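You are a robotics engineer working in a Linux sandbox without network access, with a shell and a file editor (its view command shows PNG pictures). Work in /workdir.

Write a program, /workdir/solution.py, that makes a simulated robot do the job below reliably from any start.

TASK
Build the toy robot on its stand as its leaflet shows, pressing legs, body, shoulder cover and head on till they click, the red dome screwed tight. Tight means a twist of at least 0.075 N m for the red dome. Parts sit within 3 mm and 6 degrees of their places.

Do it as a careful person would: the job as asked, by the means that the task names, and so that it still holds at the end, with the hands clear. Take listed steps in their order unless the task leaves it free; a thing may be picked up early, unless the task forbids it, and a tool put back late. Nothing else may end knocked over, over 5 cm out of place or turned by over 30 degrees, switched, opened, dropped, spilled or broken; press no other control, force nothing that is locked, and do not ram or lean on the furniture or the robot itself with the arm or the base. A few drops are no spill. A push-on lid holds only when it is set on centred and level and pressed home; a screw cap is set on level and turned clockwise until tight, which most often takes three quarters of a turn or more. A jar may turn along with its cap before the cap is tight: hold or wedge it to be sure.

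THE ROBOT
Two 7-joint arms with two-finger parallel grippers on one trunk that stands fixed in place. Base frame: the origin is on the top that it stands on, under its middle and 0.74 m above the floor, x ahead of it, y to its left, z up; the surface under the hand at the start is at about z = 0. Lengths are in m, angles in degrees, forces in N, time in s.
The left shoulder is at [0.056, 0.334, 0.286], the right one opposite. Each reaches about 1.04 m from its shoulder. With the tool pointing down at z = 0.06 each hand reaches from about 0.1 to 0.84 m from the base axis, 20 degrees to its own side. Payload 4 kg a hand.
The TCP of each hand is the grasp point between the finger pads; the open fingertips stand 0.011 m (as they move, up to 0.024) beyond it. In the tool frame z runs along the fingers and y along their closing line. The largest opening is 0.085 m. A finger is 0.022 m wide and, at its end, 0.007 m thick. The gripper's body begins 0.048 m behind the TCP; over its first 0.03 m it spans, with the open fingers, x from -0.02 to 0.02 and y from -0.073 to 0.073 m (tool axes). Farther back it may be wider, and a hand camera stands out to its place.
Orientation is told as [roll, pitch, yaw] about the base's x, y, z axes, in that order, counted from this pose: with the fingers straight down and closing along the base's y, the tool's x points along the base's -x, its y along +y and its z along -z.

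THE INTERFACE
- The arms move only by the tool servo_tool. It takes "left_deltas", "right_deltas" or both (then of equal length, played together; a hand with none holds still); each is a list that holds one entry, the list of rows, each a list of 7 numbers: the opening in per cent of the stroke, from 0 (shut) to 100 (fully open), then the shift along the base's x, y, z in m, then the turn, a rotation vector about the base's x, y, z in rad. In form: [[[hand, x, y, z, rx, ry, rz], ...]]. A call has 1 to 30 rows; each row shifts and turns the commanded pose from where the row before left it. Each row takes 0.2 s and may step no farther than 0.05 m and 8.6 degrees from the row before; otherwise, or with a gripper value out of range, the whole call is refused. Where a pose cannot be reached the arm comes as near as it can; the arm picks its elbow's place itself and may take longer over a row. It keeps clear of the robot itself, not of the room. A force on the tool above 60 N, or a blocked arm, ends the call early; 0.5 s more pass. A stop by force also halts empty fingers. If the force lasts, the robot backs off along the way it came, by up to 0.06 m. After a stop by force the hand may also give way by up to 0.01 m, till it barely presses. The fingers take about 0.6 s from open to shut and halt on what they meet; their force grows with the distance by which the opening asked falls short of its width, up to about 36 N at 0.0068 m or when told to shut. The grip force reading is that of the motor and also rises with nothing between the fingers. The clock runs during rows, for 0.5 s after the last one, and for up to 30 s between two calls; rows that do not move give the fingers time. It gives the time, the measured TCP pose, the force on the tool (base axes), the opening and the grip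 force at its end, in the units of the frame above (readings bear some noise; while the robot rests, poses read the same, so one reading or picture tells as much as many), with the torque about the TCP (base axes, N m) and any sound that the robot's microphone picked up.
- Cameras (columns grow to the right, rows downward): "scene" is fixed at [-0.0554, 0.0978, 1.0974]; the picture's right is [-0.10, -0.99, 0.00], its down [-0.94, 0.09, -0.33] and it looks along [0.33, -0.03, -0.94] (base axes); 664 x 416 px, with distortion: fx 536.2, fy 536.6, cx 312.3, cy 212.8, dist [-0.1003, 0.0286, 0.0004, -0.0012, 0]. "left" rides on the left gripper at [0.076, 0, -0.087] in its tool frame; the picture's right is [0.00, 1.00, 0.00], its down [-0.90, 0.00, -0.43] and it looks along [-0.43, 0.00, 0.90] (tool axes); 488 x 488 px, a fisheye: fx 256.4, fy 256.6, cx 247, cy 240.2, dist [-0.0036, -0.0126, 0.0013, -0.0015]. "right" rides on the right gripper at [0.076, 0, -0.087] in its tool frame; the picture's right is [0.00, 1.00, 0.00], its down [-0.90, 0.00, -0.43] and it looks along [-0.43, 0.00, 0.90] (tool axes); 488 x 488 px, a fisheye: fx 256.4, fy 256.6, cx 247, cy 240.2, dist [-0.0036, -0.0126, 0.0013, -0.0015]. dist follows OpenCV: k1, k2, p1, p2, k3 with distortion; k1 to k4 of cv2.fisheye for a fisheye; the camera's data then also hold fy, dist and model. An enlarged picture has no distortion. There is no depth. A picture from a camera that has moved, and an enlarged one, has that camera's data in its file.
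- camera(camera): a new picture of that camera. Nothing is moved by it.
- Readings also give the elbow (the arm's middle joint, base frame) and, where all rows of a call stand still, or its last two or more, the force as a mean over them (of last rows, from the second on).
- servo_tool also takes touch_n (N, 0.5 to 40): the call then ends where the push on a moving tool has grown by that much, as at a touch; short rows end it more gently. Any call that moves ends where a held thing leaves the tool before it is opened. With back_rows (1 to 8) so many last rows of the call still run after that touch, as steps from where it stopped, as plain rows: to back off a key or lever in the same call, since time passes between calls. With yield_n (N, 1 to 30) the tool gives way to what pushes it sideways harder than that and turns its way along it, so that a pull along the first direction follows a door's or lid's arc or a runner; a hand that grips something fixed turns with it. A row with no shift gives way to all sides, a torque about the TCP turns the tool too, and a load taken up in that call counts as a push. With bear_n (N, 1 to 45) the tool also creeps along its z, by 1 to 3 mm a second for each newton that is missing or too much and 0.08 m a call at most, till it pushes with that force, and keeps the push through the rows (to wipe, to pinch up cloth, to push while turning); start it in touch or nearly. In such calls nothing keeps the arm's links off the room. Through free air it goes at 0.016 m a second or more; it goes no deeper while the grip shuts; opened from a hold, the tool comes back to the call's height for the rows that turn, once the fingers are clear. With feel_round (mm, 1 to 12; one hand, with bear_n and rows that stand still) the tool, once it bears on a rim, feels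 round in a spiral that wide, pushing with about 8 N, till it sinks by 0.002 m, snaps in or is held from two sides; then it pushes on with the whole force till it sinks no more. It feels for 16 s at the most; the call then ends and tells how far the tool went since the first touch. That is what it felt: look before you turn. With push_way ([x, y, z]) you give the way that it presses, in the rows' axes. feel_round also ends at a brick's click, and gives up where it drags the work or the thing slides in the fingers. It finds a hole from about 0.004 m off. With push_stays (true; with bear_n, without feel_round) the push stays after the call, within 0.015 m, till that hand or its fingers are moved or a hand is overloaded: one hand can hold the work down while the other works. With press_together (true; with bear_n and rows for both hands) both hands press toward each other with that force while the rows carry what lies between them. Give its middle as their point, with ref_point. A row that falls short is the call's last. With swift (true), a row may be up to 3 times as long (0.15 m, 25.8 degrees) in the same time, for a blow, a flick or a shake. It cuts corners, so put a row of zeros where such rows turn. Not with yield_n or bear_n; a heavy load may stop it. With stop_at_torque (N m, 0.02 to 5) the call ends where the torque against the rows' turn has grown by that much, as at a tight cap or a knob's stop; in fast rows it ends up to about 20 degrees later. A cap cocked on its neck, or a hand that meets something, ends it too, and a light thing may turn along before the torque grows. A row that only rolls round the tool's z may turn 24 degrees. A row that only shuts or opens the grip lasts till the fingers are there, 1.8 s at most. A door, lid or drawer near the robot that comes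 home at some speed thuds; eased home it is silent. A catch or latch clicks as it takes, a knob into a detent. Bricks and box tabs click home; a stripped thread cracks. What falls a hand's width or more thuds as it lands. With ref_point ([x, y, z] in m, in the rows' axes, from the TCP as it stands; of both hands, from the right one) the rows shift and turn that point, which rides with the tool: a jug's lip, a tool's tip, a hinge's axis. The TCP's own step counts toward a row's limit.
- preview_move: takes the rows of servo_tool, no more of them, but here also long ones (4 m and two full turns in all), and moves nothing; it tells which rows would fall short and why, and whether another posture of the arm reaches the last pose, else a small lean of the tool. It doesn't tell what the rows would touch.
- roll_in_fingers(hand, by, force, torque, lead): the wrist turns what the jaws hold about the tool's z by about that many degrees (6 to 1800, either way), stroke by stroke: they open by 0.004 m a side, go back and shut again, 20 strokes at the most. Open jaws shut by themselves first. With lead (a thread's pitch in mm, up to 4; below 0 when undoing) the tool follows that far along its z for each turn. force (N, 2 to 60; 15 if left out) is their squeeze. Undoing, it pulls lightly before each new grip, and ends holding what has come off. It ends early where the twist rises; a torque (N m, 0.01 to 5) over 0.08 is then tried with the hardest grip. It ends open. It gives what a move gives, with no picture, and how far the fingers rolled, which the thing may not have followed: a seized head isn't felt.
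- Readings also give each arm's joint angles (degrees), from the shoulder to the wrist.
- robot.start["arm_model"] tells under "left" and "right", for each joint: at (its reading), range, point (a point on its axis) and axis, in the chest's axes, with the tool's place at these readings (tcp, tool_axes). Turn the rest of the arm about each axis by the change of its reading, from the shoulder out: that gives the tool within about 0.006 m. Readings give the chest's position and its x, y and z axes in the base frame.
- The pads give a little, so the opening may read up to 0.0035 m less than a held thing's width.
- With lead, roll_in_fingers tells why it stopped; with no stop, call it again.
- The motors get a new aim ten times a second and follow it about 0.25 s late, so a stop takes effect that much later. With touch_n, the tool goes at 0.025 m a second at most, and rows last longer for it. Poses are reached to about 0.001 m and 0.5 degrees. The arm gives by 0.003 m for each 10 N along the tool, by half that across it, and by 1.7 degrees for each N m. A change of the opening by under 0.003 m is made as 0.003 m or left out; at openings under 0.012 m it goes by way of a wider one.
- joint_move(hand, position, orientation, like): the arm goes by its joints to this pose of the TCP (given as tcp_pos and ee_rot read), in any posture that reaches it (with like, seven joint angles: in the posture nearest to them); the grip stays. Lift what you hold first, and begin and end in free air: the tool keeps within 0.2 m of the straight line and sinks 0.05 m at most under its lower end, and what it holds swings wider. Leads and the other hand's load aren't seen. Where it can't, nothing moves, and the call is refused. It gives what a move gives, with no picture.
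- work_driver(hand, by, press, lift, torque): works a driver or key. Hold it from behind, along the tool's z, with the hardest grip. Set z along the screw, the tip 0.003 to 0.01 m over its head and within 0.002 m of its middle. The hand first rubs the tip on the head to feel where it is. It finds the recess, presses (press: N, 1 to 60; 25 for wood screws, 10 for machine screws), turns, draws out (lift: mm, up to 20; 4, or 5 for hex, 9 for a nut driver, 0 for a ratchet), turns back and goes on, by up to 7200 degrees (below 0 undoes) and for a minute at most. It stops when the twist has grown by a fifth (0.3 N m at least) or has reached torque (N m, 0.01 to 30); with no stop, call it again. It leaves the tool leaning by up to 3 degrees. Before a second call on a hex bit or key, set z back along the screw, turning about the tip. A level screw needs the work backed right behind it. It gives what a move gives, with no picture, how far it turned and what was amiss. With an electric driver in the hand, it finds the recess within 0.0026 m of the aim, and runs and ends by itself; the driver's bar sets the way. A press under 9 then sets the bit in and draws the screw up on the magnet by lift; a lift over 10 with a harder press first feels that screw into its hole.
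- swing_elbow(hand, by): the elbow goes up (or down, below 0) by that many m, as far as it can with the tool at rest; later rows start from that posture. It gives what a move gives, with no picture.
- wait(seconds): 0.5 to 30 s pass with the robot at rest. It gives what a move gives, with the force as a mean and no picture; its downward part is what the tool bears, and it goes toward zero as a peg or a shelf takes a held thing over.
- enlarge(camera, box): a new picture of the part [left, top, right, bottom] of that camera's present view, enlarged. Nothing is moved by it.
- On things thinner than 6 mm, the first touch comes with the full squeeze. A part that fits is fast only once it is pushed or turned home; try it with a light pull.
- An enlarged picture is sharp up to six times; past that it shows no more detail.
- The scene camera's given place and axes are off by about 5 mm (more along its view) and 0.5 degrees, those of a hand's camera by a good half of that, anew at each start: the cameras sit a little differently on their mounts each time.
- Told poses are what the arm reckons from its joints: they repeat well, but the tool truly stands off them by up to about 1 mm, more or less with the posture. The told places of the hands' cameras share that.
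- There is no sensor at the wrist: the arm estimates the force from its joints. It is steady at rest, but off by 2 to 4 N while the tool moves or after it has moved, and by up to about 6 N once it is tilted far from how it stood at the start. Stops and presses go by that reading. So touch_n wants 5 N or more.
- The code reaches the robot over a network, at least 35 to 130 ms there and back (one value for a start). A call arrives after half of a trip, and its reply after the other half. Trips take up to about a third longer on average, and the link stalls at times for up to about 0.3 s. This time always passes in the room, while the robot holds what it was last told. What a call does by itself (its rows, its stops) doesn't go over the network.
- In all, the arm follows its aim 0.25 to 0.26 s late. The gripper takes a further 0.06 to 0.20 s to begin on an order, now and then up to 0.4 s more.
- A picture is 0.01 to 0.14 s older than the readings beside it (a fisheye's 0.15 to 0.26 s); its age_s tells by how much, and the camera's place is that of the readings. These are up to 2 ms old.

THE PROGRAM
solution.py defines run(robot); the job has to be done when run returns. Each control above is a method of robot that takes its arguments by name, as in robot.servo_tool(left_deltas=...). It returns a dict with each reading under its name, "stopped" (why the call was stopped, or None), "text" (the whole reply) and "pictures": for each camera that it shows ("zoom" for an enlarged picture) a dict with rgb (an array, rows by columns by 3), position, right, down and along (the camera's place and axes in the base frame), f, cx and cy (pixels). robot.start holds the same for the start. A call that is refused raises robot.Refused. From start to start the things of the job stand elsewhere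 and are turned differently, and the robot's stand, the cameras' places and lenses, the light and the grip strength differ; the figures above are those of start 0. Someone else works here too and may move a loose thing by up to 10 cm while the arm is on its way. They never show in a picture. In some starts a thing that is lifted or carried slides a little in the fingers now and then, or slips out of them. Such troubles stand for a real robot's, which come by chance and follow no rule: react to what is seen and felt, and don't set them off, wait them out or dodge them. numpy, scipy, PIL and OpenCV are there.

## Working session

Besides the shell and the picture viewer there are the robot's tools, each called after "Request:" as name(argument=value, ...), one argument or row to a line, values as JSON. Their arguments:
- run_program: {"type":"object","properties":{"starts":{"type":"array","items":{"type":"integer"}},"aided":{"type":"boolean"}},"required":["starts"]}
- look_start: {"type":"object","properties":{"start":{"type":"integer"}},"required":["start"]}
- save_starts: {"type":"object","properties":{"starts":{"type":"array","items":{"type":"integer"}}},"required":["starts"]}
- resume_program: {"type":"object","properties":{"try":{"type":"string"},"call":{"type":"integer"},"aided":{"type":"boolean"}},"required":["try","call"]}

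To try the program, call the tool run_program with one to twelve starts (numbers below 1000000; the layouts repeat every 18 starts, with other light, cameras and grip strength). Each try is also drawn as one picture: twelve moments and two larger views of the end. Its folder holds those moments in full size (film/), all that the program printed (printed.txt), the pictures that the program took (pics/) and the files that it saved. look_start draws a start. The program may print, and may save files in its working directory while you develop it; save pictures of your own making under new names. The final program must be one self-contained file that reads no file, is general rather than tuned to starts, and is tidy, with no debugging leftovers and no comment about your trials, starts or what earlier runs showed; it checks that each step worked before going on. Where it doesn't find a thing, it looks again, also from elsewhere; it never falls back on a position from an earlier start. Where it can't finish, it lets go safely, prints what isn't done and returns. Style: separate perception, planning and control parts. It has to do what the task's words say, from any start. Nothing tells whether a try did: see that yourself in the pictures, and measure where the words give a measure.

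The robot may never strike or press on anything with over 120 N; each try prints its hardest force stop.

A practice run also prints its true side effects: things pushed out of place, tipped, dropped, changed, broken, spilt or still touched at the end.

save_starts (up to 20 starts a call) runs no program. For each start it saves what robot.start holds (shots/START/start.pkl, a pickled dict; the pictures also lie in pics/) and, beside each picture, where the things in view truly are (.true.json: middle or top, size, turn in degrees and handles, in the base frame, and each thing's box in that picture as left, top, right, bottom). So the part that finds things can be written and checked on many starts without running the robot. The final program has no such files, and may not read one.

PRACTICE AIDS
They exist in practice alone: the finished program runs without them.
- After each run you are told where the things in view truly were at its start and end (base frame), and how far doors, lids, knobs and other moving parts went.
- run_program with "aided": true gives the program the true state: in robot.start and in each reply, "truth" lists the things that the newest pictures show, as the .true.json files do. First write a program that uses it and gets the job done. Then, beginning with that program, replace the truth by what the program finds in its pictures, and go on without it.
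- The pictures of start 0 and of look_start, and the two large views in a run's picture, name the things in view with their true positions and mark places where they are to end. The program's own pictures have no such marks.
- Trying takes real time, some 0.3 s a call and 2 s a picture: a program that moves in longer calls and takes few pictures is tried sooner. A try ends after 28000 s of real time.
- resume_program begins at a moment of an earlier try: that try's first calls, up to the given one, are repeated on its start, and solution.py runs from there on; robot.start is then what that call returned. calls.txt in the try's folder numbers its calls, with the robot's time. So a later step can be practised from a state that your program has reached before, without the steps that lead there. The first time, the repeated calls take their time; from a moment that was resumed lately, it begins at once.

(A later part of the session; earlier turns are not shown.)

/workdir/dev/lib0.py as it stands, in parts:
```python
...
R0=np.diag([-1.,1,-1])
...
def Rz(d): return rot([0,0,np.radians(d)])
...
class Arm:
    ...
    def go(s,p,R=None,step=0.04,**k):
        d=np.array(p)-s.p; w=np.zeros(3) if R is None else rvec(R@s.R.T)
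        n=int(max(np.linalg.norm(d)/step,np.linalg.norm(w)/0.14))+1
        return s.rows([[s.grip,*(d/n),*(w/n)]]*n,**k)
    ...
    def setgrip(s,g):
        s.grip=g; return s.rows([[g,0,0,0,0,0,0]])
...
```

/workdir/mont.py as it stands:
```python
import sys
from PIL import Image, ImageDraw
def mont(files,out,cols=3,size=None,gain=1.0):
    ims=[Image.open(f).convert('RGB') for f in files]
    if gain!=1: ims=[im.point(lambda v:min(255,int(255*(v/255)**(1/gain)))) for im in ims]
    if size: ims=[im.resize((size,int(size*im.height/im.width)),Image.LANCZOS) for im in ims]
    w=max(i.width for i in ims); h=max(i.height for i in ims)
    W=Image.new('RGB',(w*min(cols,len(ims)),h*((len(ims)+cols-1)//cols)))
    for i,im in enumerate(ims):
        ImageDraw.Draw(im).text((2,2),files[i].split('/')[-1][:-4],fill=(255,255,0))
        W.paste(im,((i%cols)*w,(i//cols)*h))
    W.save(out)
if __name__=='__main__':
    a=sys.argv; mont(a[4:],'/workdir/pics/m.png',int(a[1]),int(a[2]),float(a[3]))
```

View /workdir/pics/m.png

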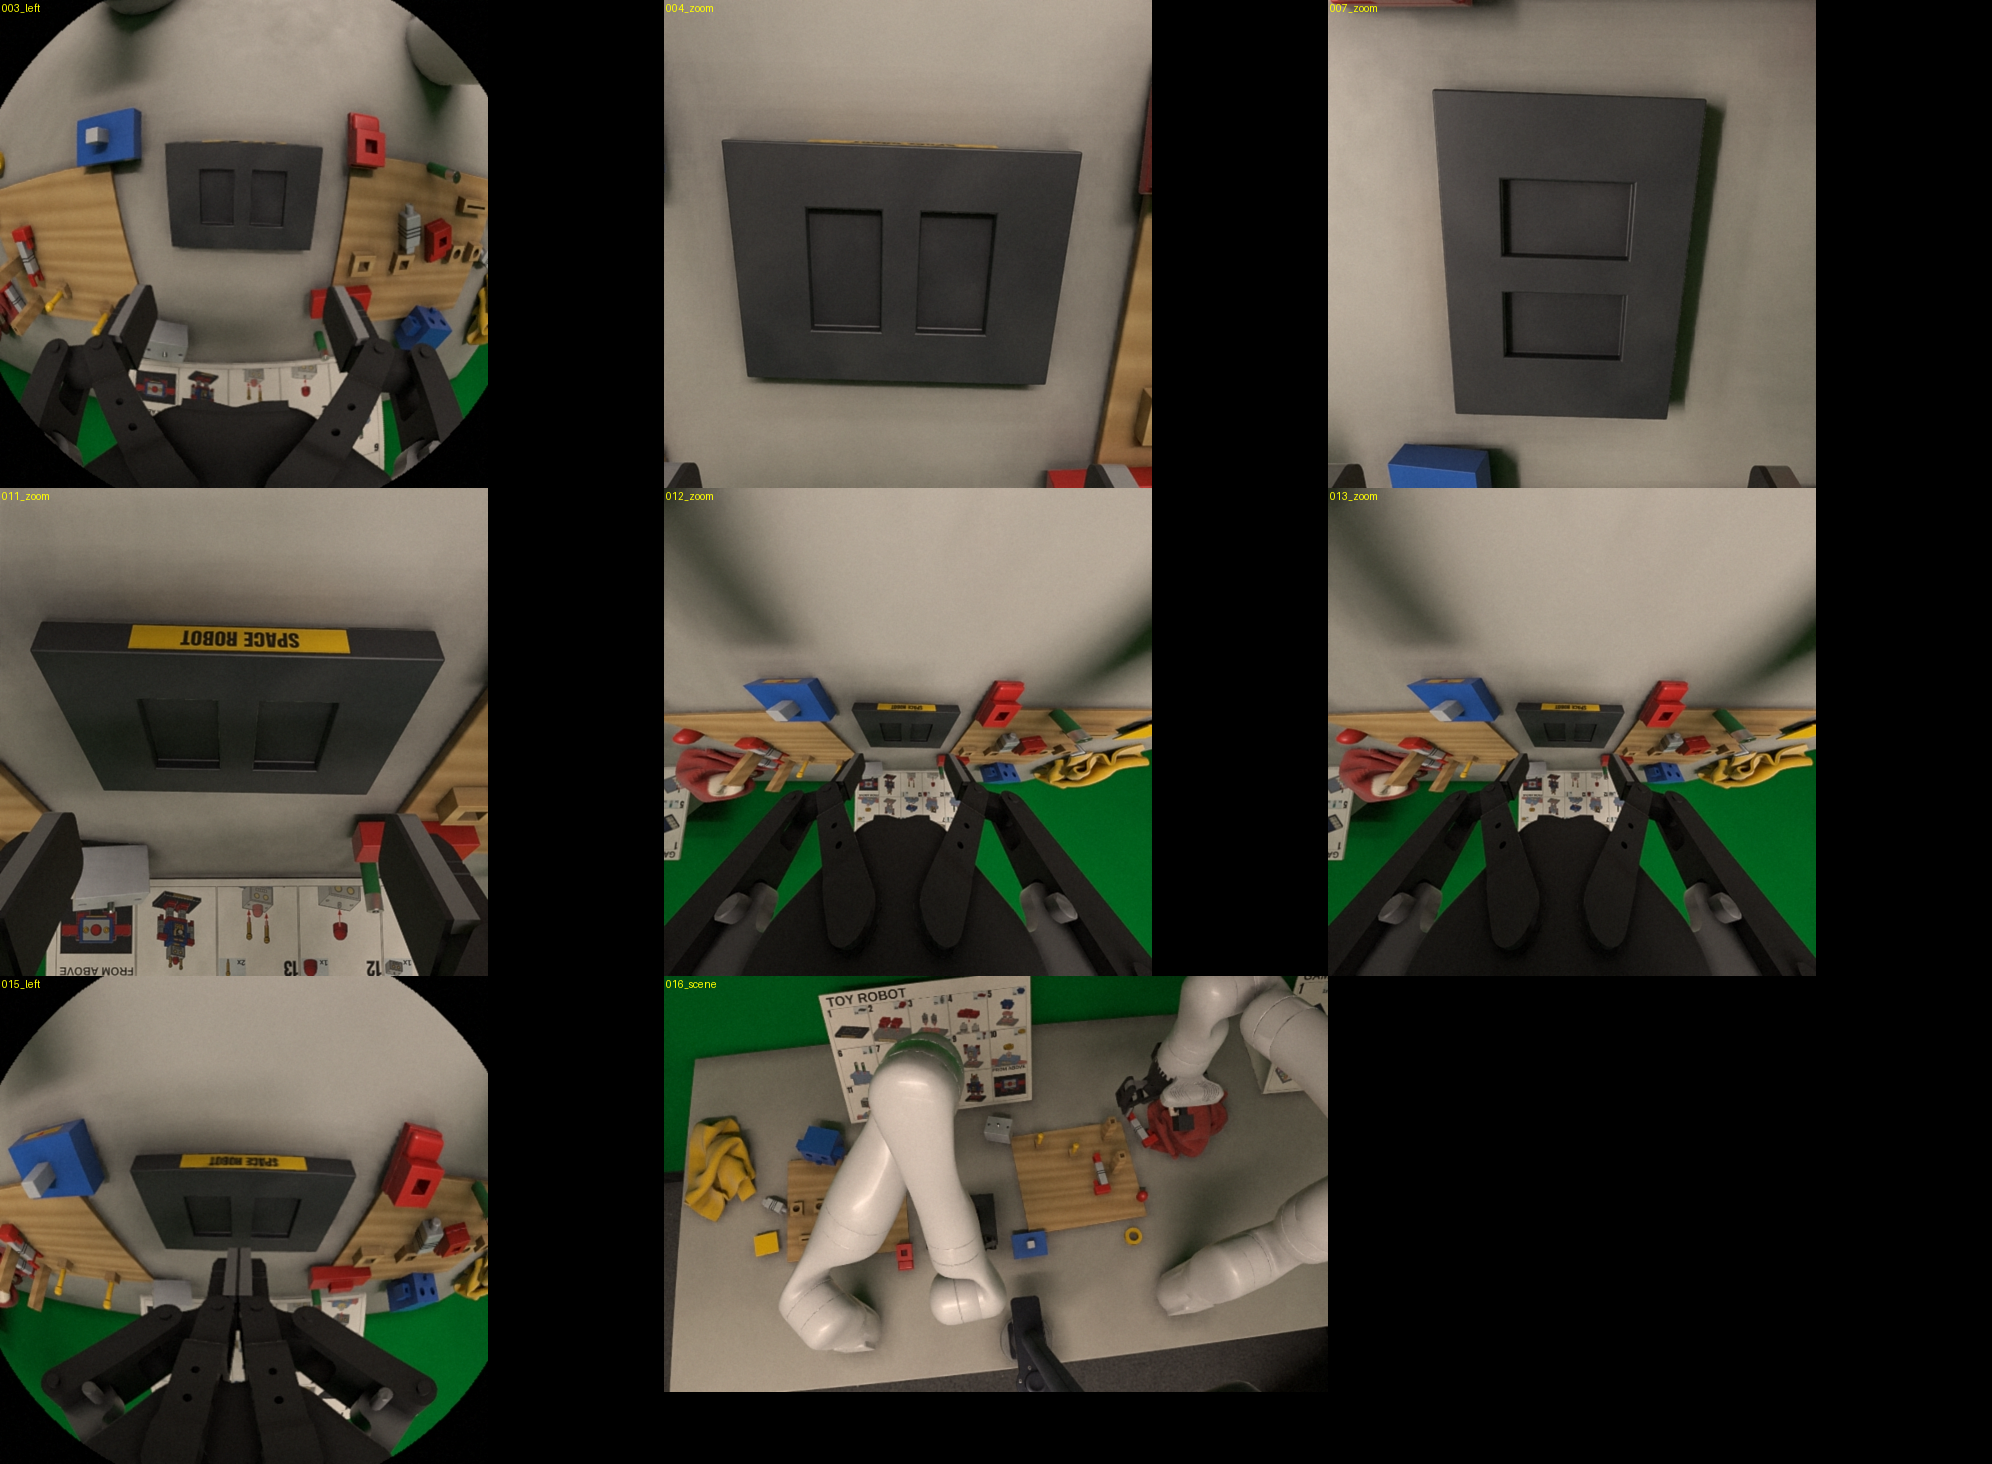

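```bash
cd /workdir; cat > dev/tri.py <<'E'
import numpy as np, json, cv2
def load(f):
    c=json.load(open(f+'.json')); c['R']=np.array([c['right'],c['down'],c['along']]).T; c['p']=np.array(c['position']); return c
def ray(c,uv):
    K=np.array([[c['f'],0,c['cx']],[0,c.get('fy',c['f']),c['cy']],[0,0,1.]]); u=np.array(uv,float).reshape(1,1,2)
    if c.get('model')=='fisheye': x=cv2.fisheye.undistortPoints(u,K,np.array(c['dist']))
    else: x=cv2.undistortPoints(u,K,np.array(c.get('dist',[0.]*5)))
    d=c['R']@np.r_[x.ravel(),1]; return d/np.linalg.norm(d)
def tri(*obs):
    A=np.zeros((3,3));b=np.zeros(3);L=[]
    for c,uv in obs:
        d=ray(c,uv);M=np.eye(3)-np.outer(d,d);A+=M;b+=M@c['p'];L.append((M,c['p']))
    x=np.linalg.solve(A,b); return x.round(4),[round(float(np.linalg.norm(M@(x-p))),4) for M,p in L]
def plane(c,uv,z=0,ax=2):
    d=ray(c,uv); return (c['p']+d*(z-c['p'][ax])/d[ax]).round(4)
E
cat > /tmp/t.py <<'E'
import sys; sys.path.insert(0,'/workdir/dev')
from tri import *
S={s:load(f'/workdir/shots/{s}/pics/000_scene') for s in range(18)}
def m(s,x,y): # montage coords
    i=s%6; return (S[s],(x-(i%2)*664,y-(i//2)*416))
print('leaflet tl',tri(m(1,979,43),m(2,336,519),m(3,1028,486),m(5,1044,914),m(12,147,131)))
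print('leaflet tr',tri(m(1,1106,135),m(2,429,578),m(3,1129,554),m(5,1121,978),m(12,288,49)))
print('leaflet bl',tri(m(1,932,148),m(2,309,588),m(3,979,577),m(5,997,1009),m(12,209,229)))
print('leaflet br',tri(m(1,1034,251),m(2,388,655),m(3,1057,664),m(5,1062,1076)))
print('table far-left corner',plane(*m(1,944,64)),plane(*m(12,51,269)),plane(*m(13,807,259)), 'near',plane(*m(1,690,150)),plane(*m(13,938,365)),plane(*m(13,1177,153)))
print('mast top',tri(m(10,511,858),m(13,1099,70),m(11,903,971),m(2,263,645)))
print('mast bend',tri(m(10,514,915),m(13,1105,108),m(11,908,1048),m(2,260,718),m(14,551,492)))
print('mast base',tri(m(10,400,1083),m(13,1045,244),m(11,990,1212),m(14,402,722),m(12,540,135)))
print('shelf corner',tri(m(10,45,936),m(13,783,107)), tri(m(10,46,947),m(13,785,116)),'back', plane(*m(13,737,80),0.6))
print('leaflet2', plane(*m(2,506,777)),plane(*m(11,1166,1132)),plane(*m(14,461,529)),plane(*m(2,640,885)), tri(m(2,559,702),m(11,1233,1062)))
print('cloth y',[plane(*m(12,*p)) for p in [(100,313),(135,280),(190,300),(185,345),(150,358)]])
print('cloth r',[plane(*m(1,*p)) for p in [(1075,410)]],[plane(*m(3,*p)) for p in [(1087,775),(1140,760),(1220,800),(1150,830)]])
E
python3 /tmp/t.py
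```

```text
leaflet tl (array([0.6628, 0.812 , 0.2688]), [0.017, 0.0152, 0.0211, 0.0291, 0.0128])
leaflet tr (array([0.6448, 0.3729, 0.2845]), [0.0039, 0.0347, 0.0259, 0.037, 0.0159])
leaflet bl (array([ 0.5146,  0.8066, -0.0025]), [0.0189, 0.0182, 0.0126, 0.0051, 0.0111])
leaflet br (array([0.4391, 0.3003, 0.1268]), [0.0203, 0.024, 0.0376, 0.0181])
table far-left corner [0.7423 1.1731 0.    ] [0.7377 1.1659 0.    ] [0.7291 0.6656 0.    ] near [-0.0539  1.1783  0.    ] [-0.0478  0.674   0.    ] [-0.0342 -1.1719  0.    ]
mast top (array([-0.1371,  0.0258,  0.859 ]), [0.0035, 0.002, 0.0102, 0.0104])
mast bend (array([-0.1629,  0.001 ,  0.7318]), [0.0068, 0.0017, 0.0023, 0.0023, 0.0052])
mast base (array([ 0.0111, -0.0025,  0.0709]), [0.0064, 0.0031, 0.0024, 0.0167, 0.0146])
shelf corner (array([0.7638, 0.5679, 0.6214]), [0.0356, 0.0356]) (array([0.7674, 0.5705, 0.5875]), [0.031, 0.031]) back [1.2486 0.5362 0.6   ]
leaflet2 [ 0.5101 -0.1983  0.    ] [ 0.6374 -0.0861  0.    ] [ 0.4883 -0.7739  0.    ] [ 0.5537 -0.6316  0.    ] (array([ 0.3812, -0.2565,  0.583 ]), [0.0171, 0.0171])
cloth y [array([0.5417, 1.15  , 0.    ]), array([0.5502, 1.0357, 0.    ]), array([0.4058, 0.9774, 0.    ]), array([0.327, 1.061, 0.   ]), array([0.3627, 1.137 , 0.    ])]
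cloth r [array([0.3697, 0.0754, 0.    ])] [array([0.3659, 0.0876, 0.    ]), array([0.4786, 0.0646, 0.    ]), array([ 0.5501, -0.074 ,  0.    ]), array([ 0.3953, -0.053 , -0.    ])]
```

```bash
cd /workdir; cat >> dev/tri.py <<'E'
def proj(c,P):
    v=(P-c['p'])@c['R']; 
    if c.get('model')=='fisheye':
        r=np.hypot(v[...,0],v[...,1])+1e-12; th=np.arctan2(r,v[...,2]); k=c['dist']; t2=th*th
        s=th*(1+t2*(k[0]+t2*(k[1]+t2*(k[2]+t2*k[3]))))/r; x,y=v[...,0]*s,v[...,1]*s
    else:
        z=np.maximum(v[...,2],1e-6); x,y=v[...,0]/z,v[...,1]/z
        if 'dist' in c:
            k=c['dist']; r2=np.minimum(x*x+y*y,2); g=1+r2*(k[0]+r2*k[1]); x,y=x*g+2*k[2]*x*y+k[3]*(r2+2*x*x),y*g+k[2]*(r2+2*y*y)+2*k[3]*x*y
    return np.stack([c['cx']+c['f']*x,c['cy']+c.get('fy',c['f'])*y],-1)
E
cat > /tmp/t.py <<'E'
import sys; sys.path.insert(0,'/workdir/dev')
from tri import *
out=[]
for s in range(18):
    c=load(f'/workdir/shots/{s}/pics/000_scene'); im=cv2.imread(f'/workdir/shots/{s}/pics/000_scene.png')
    T=json.load(open(f'/workdir/shots/{s}/pics/000_scene.true.json'))['things']
    a=[t for c2 in ['scene','left','right'] for t in json.load(open(f'/workdir/shots/{s}/pics/000_{c2}.true.json'))['things'] if t['name']=='robot antenna']
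    a=max(a,key=lambda t:t['centre'][0])['centre']; o=np.array([a[0]-.41,a[1]+.125,0])
    X,Y=np.meshgrid(np.arange(0.75,0,-0.0025),np.arange(0.75,-0.7,-0.0025),indexing='ij')
    uv=proj(c,np.stack([X,Y,0*X],-1)+o).astype(np.float32)
    w=cv2.remap(im,uv[...,0],uv[...,1],cv2.INTER_LINEAR)
    for x in np.arange(0.1,0.75,0.1): cv2.line(w,(0,int((0.75-x)/0.0025)),(600,int((0.75-x)/0.0025)),(255,0,255) if abs(x-.5)<.01 else (90,90,90))
    for y in np.arange(-0.6,0.75,0.2): cv2.line(w,(int((0.75-y)/0.0025),0),(int((0.75-y)/0.0025),300),(255,0,255) if abs(y)<.01 else (90,90,90))
    cv2.putText(w,str(s),(5,20),0,0.7,(0,255,255),2); out.append(w)
cv2.imwrite('/workdir/pics/m.png',np.vstack([np.hstack(out[i:i+3]) for i in range(0,18,3)]))
E
python3 /tmp/t.py
```

```text
(no output)
```

View /workdir/pics/m.png

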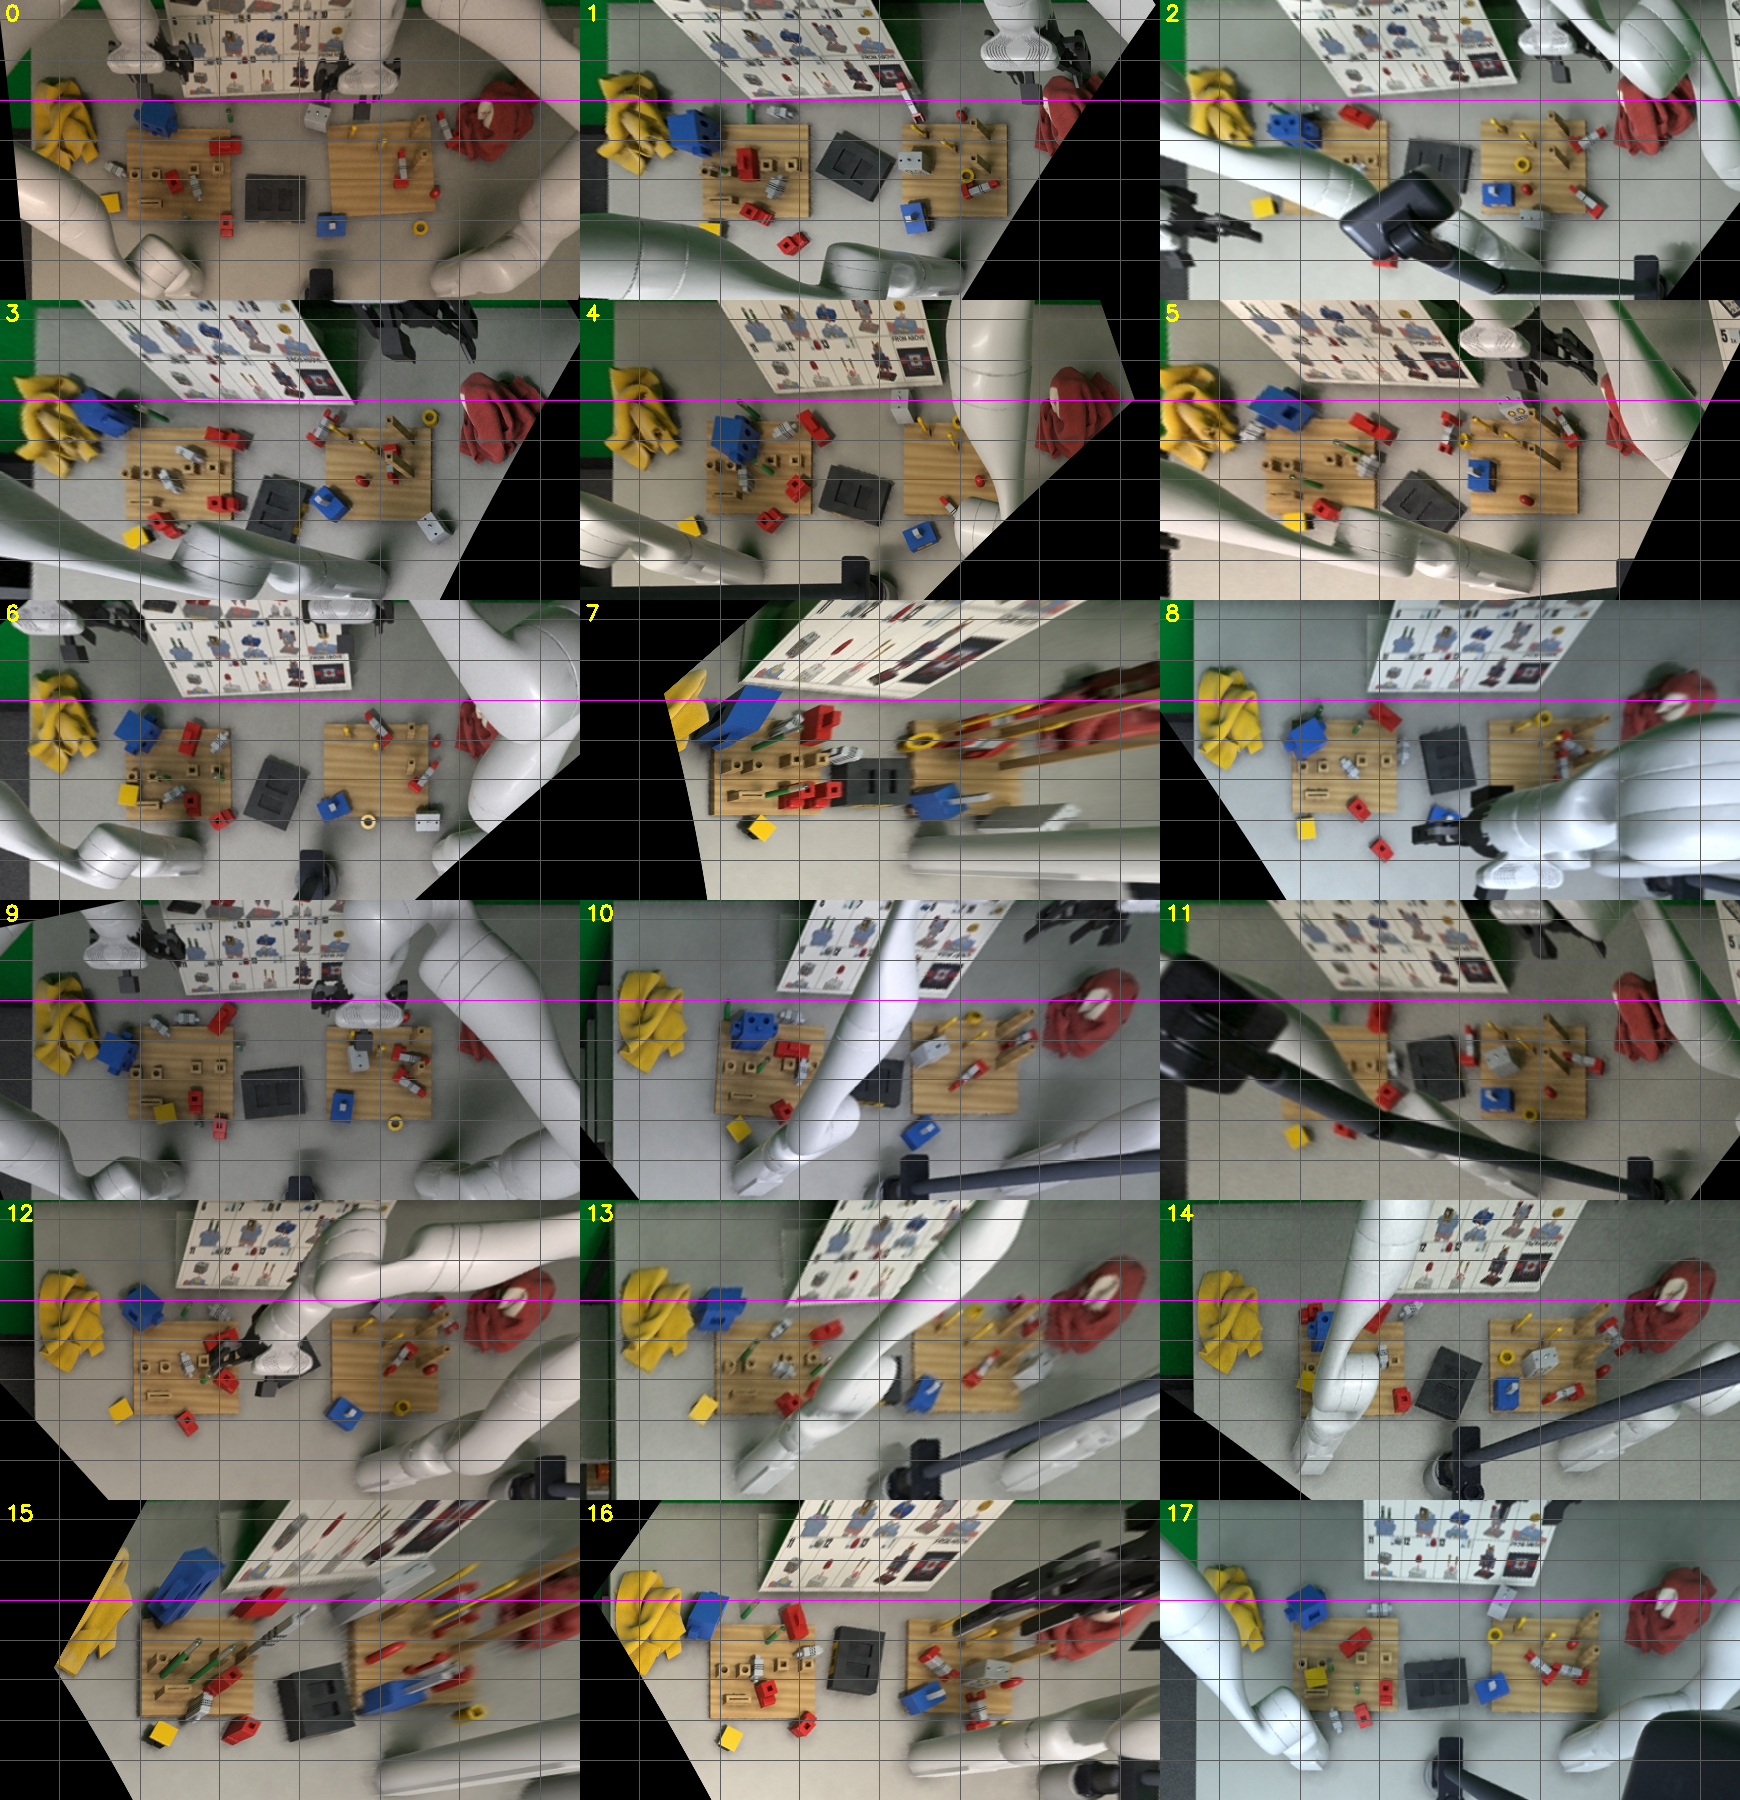

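```bash
cd /workdir; cat > /tmp/t.py <<'E'
import sys; sys.path.insert(0,'/workdir/dev')
from tri import *
out=[]
for s in (13,10,2,11):
    c=load(f'/workdir/shots/{s}/pics/000_scene'); im=cv2.imread(f'/workdir/shots/{s}/pics/000_scene.png')
    for (x,z,col) in [(0.74,0,(0,255,255)),(0.5,0.6,(255,0,0)),(0.5,0.7,(0,0,255)),(0.74,0.6,(255,255,0)),(0.74,0.7,(255,0,255))]:
        P=np.array([[x,y,z] for y in np.arange(-1.2,1.3,0.02)]); u=proj(c,P)
        for k,q in enumerate(u):
            if abs(q).max()<1000: cv2.circle(im,(int(q[0]),int(q[1])),2 if k%10==0 else 0,col,-1)
    out.append(im)
cv2.imwrite('/workdir/pics/m.png',np.vstack([np.hstack(out[i:i+2]) for i in range(0,4,2)]))
E
python3 /tmp/t.py
```

```text
(no output)
```

View /workdir/pics/m.png

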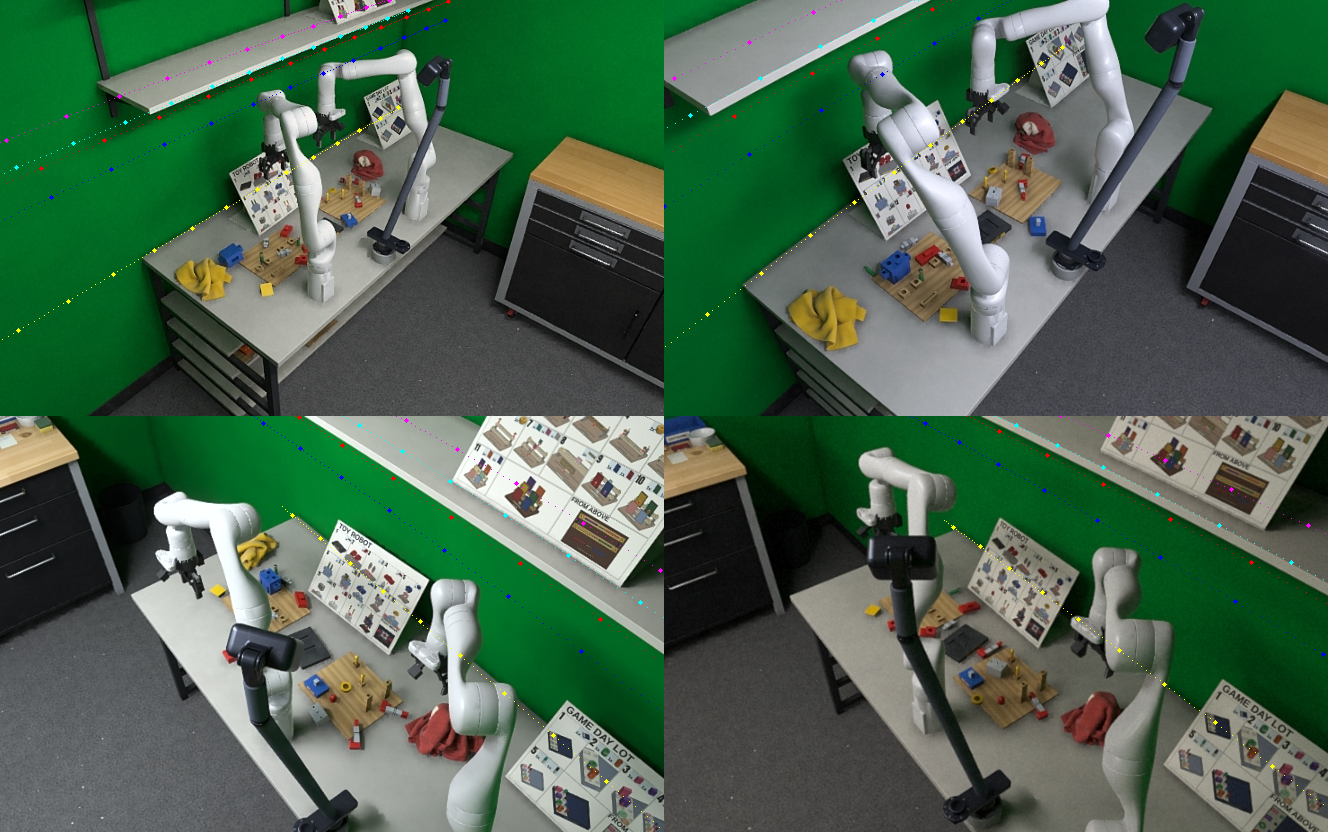

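```bash
cd /workdir
cat > dev/a_geometry.py <<'E'
"""Builds the toy robot of the leaflet on its stand.

The file has five parts: geometry, the models of the toy's parts, perception, planning and control.
"""
import itertools

import cv2
import numpy as np
from scipy import ndimage
from scipy.spatial.transform import Rotation

# ======================================================================================================================
# Geometry
# ======================================================================================================================

MM = 0.001
EX, EY, EZ = np.eye(3)
TOOL_DOWN = np.diag([-1.0, 1.0, -1.0])


def unit(v):
    v = np.asarray(v, float)
    return v / np.maximum(np.linalg.norm(v, axis=-1, keepdims=True), 1e-12)


def rot(vector):
    """Rotation matrices of rotation vectors."""
    vector = np.asarray(vector, float)
    return Rotation.from_rotvec(vector.reshape(-1, 3)).as_matrix().reshape(vector.shape[:-1] + (3, 3))


def rotvec(matrix):
    return Rotation.from_matrix(matrix.reshape(-1, 3, 3)).as_rotvec().reshape(matrix.shape[:-2] + (3,))


def turn(axis, degrees):
    return rot(np.asarray(axis, float) * np.radians(degrees)[..., None])


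def pose(R=None, p=(0.0, 0.0, 0.0)):
    """Homogeneous transforms of rotations and places."""
    R, p = np.eye(3) if R is None else np.asarray(R), np.asarray(p, float)
    T = np.zeros(np.broadcast_shapes(R.shape[:-2], p.shape[:-1]) + (4, 4))
    T[..., :3, :3], T[..., :3, 3], T[..., 3, 3] = R, p, 1.0
    return T


def inverse(T):
    R = np.swapaxes(T[..., :3, :3], -1, -2)
    return pose(R, -(R @ T[..., :3, 3:])[..., 0])


def carry(T, points):
    """The points (n, 3) under the transforms (..., 4, 4)."""
    return np.asarray(points) @ np.swapaxes(T[..., :3, :3], -1, -2) + T[..., None, :3, 3]


def shifted(T, shift):
    return pose(T[..., :3, :3], T[..., :3, 3] + shift)


def angle(R):
    """The size of rotations in degrees."""
    return np.degrees(np.arccos(np.clip((np.trace(R[..., :3, :3], axis1=-2, axis2=-1) - 1) / 2, -1, 1)))


def slant(direction):
    """The angle of unit vectors from straight up in degrees."""
    return np.degrees(np.arccos(np.clip(direction[..., 2], -1, 1)))


def heading(direction):
    return np.degrees(np.arctan2(direction[..., 1], direction[..., 0]))


def align(a, b):
    """The smallest rotation that takes the direction a to b."""
    a, b = unit(a), unit(b)
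    axis = np.cross(a, b)
    if np.linalg.norm(axis) < 1e-9:
        axis = np.cross(a, EX if abs(a[0]) < 0.9 else EY)
    return rot(unit(axis) * np.arccos(np.clip(a @ b, -1, 1)))


class Boxes:
    """Oriented boxes: their poses (..., n, 4, 4) and half sizes (n, 3)."""

    def __init__(self, frames, halves):
        self.frames, self.halves = np.asarray(frames, float), np.asarray(halves, float)

    @staticmethod
    def spanning(*spans):
        """Upright boxes, each given as x0, x1, y0, y1, z0, z1."""
        spans = np.array(spans, float).reshape(-1, 3, 2)
        return Boxes(pose(p=spans.mean(2)), np.abs(spans[..., 1] - spans[..., 0]) / 2)

    @staticmethod
    def join(groups):
        groups = list(groups) + [Boxes.spanning()]
        return Boxes(np.concatenate([g.frames for g in groups]), np.concatenate([g.halves for g in groups]))

    def at(self, T):
        return Boxes(T[..., None, :, :] @ self.frames, self.halves)

    def grown(self, margin):
        return Boxes(self.frames, self.halves + margin)

    def corners(self):
        signs = np.array(list(itertools.product((-1, 1), repeat=3)))
        points = carry(self.frames, signs * self.halves[:, None])
        return points.reshape(points.shape[:-3] + (-1, 3))

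    def lowest(self):
        return (self.frames[..., 2, 3] - (np.abs(self.frames[..., 2, :3]) * self.halves).sum(-1)).min(-1)

    def distances(self, points):
        """Signed distances (..., n) of the points (..., 3) from each box."""
        R, p = self.frames[:, :3, :3], self.frames[:, :3, 3]
        local = (points @ R.transpose(1, 0, 2).reshape(3, -1)).reshape(points.shape[:-1] + (-1, 3))
        beyond = np.abs(local - np.einsum('ni,nij->nj', p, R)) - self.halves
        return np.linalg.norm(np.maximum(beyond, 0), axis=-1) + np.minimum(beyond.max(-1), 0)

    def gap(self, fixed, limit=0.02):
        """The least distance from the fixed boxes for each placing of these, counted up to the limit."""
        shape, count = self.frames.shape[:-3], len(self.halves)
        frames = self.frames.reshape(-1, 4, 4)
        least = np.full(len(frames) // count, float(limit))
        if len(fixed.halves) and len(frames):
            halves = np.tile(self.halves, (len(least), 1))
            centres, reach = frames[:, :3, 3], np.linalg.norm(halves, axis=1) + limit
            middle = centres.mean(0)
            near = fixed.distances(middle) < (np.linalg.norm(centres - middle, axis=1) + reach).max()
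            fixed = Boxes(fixed.frames[near], fixed.halves[near])
            if near.any():
                i, j = np.nonzero(fixed.distances(centres) < reach[:, None])
                np.minimum.at(least, i // count, box_gaps(frames[i], halves[i], fixed.frames[j], fixed.halves[j]))
        return least.reshape(shape)


def box_gaps(A, a, B, b):
    """The gaps between pairs of boxes along their best separating axes; below zero they overlap."""
    At = A[:, :3, :3].transpose(0, 2, 1)
    R, t = At @ B[:, :3, :3], (At @ (B[:, :3, 3:] - A[:, :3, 3:]))[..., 0]
    S = np.abs(R)
    gaps = np.maximum((np.abs(t) - a - (S * b[:, None]).sum(2)).max(1),
                      (np.abs((R * t[..., None]).sum(1)) - b - (S * a[..., None]).sum(1)).max(1))
    for i, j in itertools.product(range(3), repeat=2):
        k, l, m, n = (i + 1) % 3, (i + 2) % 3, (j + 1) % 3, (j + 2) % 3
        length = np.sqrt(np.maximum(1 - R[:, i, j] ** 2, 1e-12))
        gap = (np.abs(t[:, l] * R[:, k, j] - t[:, k] * R[:, l, j]) - a[:, k] * S[:, l, j] - a[:, l] * S[:, k, j]
               - b[:, m] * S[:, i, n] - b[:, n] * S[:, i, m])
        gaps = np.where(length > 0.02, np.maximum(gaps, gap / length), gaps)
    return gaps
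E
cat > /tmp/t.py <<'E'
exec(open('/workdir/dev/a_geometry.py').read())
import pickle
np.set_printoptions(precision=4,suppress=True,linewidth=150)
for s in (0,5):
  d=pickle.load(open(f'/workdir/shots/{s}/start.pkl','rb'))
  for h in ('left','right'):
    m=d['arm_model'][h]; T=np.eye(4); P=[];A=[]
    for p,a,q in zip(np.array(m['point']),unit(m['axis']),m['at']):
        P.append(carry(T,p[None])[0]);A.append(T[:3,:3]@a)
        R=turn(a,-q); T=T@pose(R,p-R@p)
    print(h); print(np.c_[P,A]); print(T@pose(np.array(m['tool_axes']).T,m['tcp']))
E
python3 /tmp/t.py | head -40
```

```text
left
[[ 0.06    0.33   -0.1283  0.      0.     -1.    ]
 [ 0.06    0.3354  0.      0.      1.      0.    ]
 [ 0.06    0.3418  0.2104 -0.      0.      1.    ]
 [ 0.06    0.3354  0.4208  0.      1.      0.    ]
 [ 0.0599  0.329   0.6291 -0.0001  0.      1.    ]
 [ 0.0599  0.3289  0.7351 -0.0001  1.      0.    ]
 [ 0.0599  0.3287  0.9026 -0.0001 -0.0001  1.    ]]
[[-1.     -0.     -0.0001  0.0598]
 [ 0.     -1.     -0.0001  0.3288]
 [-0.0001 -0.0001  1.      1.0446]
 [ 0.      0.      0.      1.    ]]
right
[[ 0.06   -0.33   -0.1283  0.      0.      1.    ]
 [ 0.0601 -0.3354  0.     -0.0001  1.      0.    ]
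 [ 0.06   -0.3417  0.2104 -0.0001  0.     -1.    ]
 [ 0.06   -0.3354  0.4208 -0.0001  1.     -0.    ]
 [ 0.06   -0.329   0.6291 -0.     -0.0001 -1.    ]
 [ 0.06   -0.3288  0.7351 -0.0002  1.     -0.0001]
 [ 0.06   -0.3286  0.9026 -0.0001 -0.0001 -1.    ]]
[[-1.      0.0003  0.0001  0.0599]
 [-0.0003 -1.      0.0001 -0.3285]
 [ 0.0001  0.0001  1.      1.0446]
 [ 0.      0.      0.      1.    ]]
left
[[ 0.06    0.33   -0.1283  0.      0.     -1.    ]
 [ 0.06    0.3353 -0.      0.      1.      0.    ]
 [ 0.0601  0.3418  0.2104  0.0001 -0.      1.    ]
 [ 0.06    0.3354  0.4207 -0.0001  1.     -0.    ]
 [ 0.0599  0.3291  0.6292 -0.      0.0001  1.    ]
 [ 0.0599  0.3288  0.7351 -0.0001  1.     -0.    ]
 [ 0.06    0.3287  0.9026  0.     -0.      1.    ]]
[[-1.     -0.0001  0.      0.0599]
 [ 0.0001 -1.     -0.      0.3287]
 [ 0.     -0.      1.      1.0446]
 [ 0.      0.      0.      1.    ]]
right
[[ 0.06   -0.33   -0.1283  0.      0.      1.    ]
 [ 0.06   -0.3354  0.     -0.0001  1.      0.    ]
 [ 0.06   -0.3417  0.2104 -0.      0.     -1.    ]
```

```bash
cd /workdir; cat > /tmp/e1.py <<'E'
import sys; sys.path.insert(0,'/workdir/dev')
def run(robot):
    L=Arm(robot,'left'); c=robot.start['pictures']['scene']
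    Rc=np.array([c['right'],c['down'],c['along']]).T
    def shot(z,off):
        v=Rc.T@(L.p+off-c['position']); u=np.array([c['cx'],c['cy']])+c['f']*v[:2]/v[2]
        r=robot.enlarge(camera='scene',box=[int(u[0]-332/z),int(u[1]-208/z),int(u[0]+332/z),int(u[1]+208/z)])
        out.append((r['pictures']['zoom'],L.p,L.R,L.r['left_width']))
    out=[]
    L.go([0.06,0.80,0.12])
    shot(1.6,[0,0,0.10])
    L.go(L.p,Rz(90)@R0)
    for g in (100,60,30,0):
        L.setgrip(g); shot(2.6,[0,0,0.05]); print(g,L.r['left_width'],L.r['left_finger_force'])
        r=robot.enlarge(camera='left',box=[140,200,350,410])
    shot(1.6,[0,0,0.10])
    pickle.dump(out,open('out.pkl','wb'))
E
cat dev/lib0.py /tmp/e1.py > solution.py
```

```text
(no output)
```

Request:
run_program(
  starts=[7],
)

```text
start 7: the program ran to its end; ended at 10 s after 16 calls; force stops 0; side effects: none; picture: runs/005_start7/film.png
truly, at the start (base frame, m): robot stand middle [0.235, 0.5, 0.009], turned -90.0 degrees; robot foot middle [0.2, 0.645, 0.021], turned -90.0 degrees; robot foot middle [0.2, 0.705, 0.021], turned -90.0 degrees; robot hip block middle [0.365, 0.651, 0.023], turned -6.0 degrees; green battery middle [0.203, 0.769, 0.034], turned -162.0 degrees; green battery middle [0.32, 0.781, 0.034], turned -23.0 degrees; robot chest panel middle [0.126, 0.774, 0.009], turned -40.0 degrees; robot arm middle [0.308, 0.309, 0.023], turned -6.0 degrees; robot arm middle [0.374, 0.251, 0.02], turned -167.0 degrees; robot collar middle [0.331, 0.391, 0.012], turned 13.0 degrees; robot antenna middle [0.36, 0.325, 0.037], turned -90.0 degrees; robot antenna middle [0.325, 0.255, 0.037], turned -90.0 degrees; robot leg middle [0.293, 0.6, 0.021], turned 71.0 degrees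; robot leg middle [0.361, 0.727, 0.02], turned -36.0 degrees; robot body middle [0.359, 0.878, 0.035], turned -21.0 degrees; robot shoulder cover middle [0.184, 0.364, 0.03], turned 29.0 degrees
truly, at the end (base frame, m): robot stand middle [0.235, 0.5, 0.009], turned -90.0 degrees; robot foot middle [0.2, 0.645, 0.021], turned -90.0 degrees; robot foot middle [0.2, 0.705, 0.021], turned -90.0 degrees; robot hip block middle [0.365, 0.651, 0.023], turned -6.0 degrees; green battery middle [0.203, 0.769, 0.034], turned -162.0 degrees; green battery middle [0.32, 0.781, 0.034], turned -23.0 degrees; robot chest panel middle [0.126, 0.774, 0.009], turned -40.0 degrees; robot arm middle [0.308, 0.309, 0.023], turned -6.0 degrees; robot arm middle [0.374, 0.251, 0.02], turned -167.0 degrees; robot collar middle [0.331, 0.391, 0.012], turned 13.0 degrees; robot antenna middle [0.36, 0.325, 0.037], turned -90.0 degrees; robot antenna middle [0.325, 0.255, 0.037], turned -90.0 degrees; robot leg middle [0.293, 0.6, 0.021], turned 71.0 degrees; robot leg middle [0.361, 0.727, 0.02], turned -36.0 degrees; robot body middle [0.359, 0.878, 0.035], turned -21.0 degrees; robot shoulder cover middle [0.184, 0.364, 0.03], turned 29.0 degrees
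100 0.0853 0.0
60 0.0512 0.0
30 0.0251 0.0
0 0.0 31.8
```

```bash
cd /workdir; cat > /tmp/t.py <<'E'
import sys,pickle; sys.path.insert(0,'/workdir/dev')
from tri import *
D=pickle.load(open('runs/005_start7/out.pkl','rb')); out=[]
for k,(c,p,R,w) in enumerate(D):
    c=dict(c); c['R']=np.array([c['right'],c['down'],c['along']]).T; c['p']=c['position']
    ax=R[:,0] if k==0 else R[:,1]
    s=0.0004
    Z,X=np.meshgrid(np.arange(-0.24 if k in(0,5) else -0.14,0.04,s),np.arange(-0.12,0.12,s),indexing='ij')
    uv=proj(c,p+Z[...,None]*R[:,2]+X[...,None]*ax).astype(np.float32)
    im=cv2.remap(c['rgb'][...,::-1].copy(),uv[...,0],uv[...,1],cv2.INTER_LINEAR); im=(255*(im/255.)**0.55).astype(np.uint8)
    for z in range(-240,40,20):
        y=int((z/1000-Z[0,0])/s)
        if y>=0: im[y,::3]=(255,0,255); cv2.putText(im,str(z),(0,y),0,0.4,(0,255,255))
    for x in range(-100,120,20):
        y=int((x/1000+0.12)/s); im[::3,y]=(255,0,255); cv2.putText(im,str(x),(y,10),0,0.4,(0,255,255))
    out.append(im)
cv2.imwrite('pics/m.png',np.vstack([np.hstack([out[0],out[5]]),np.hstack([out[1],out[3]])]))
E
python3 /tmp/t.py
```

```text
(no output)
```

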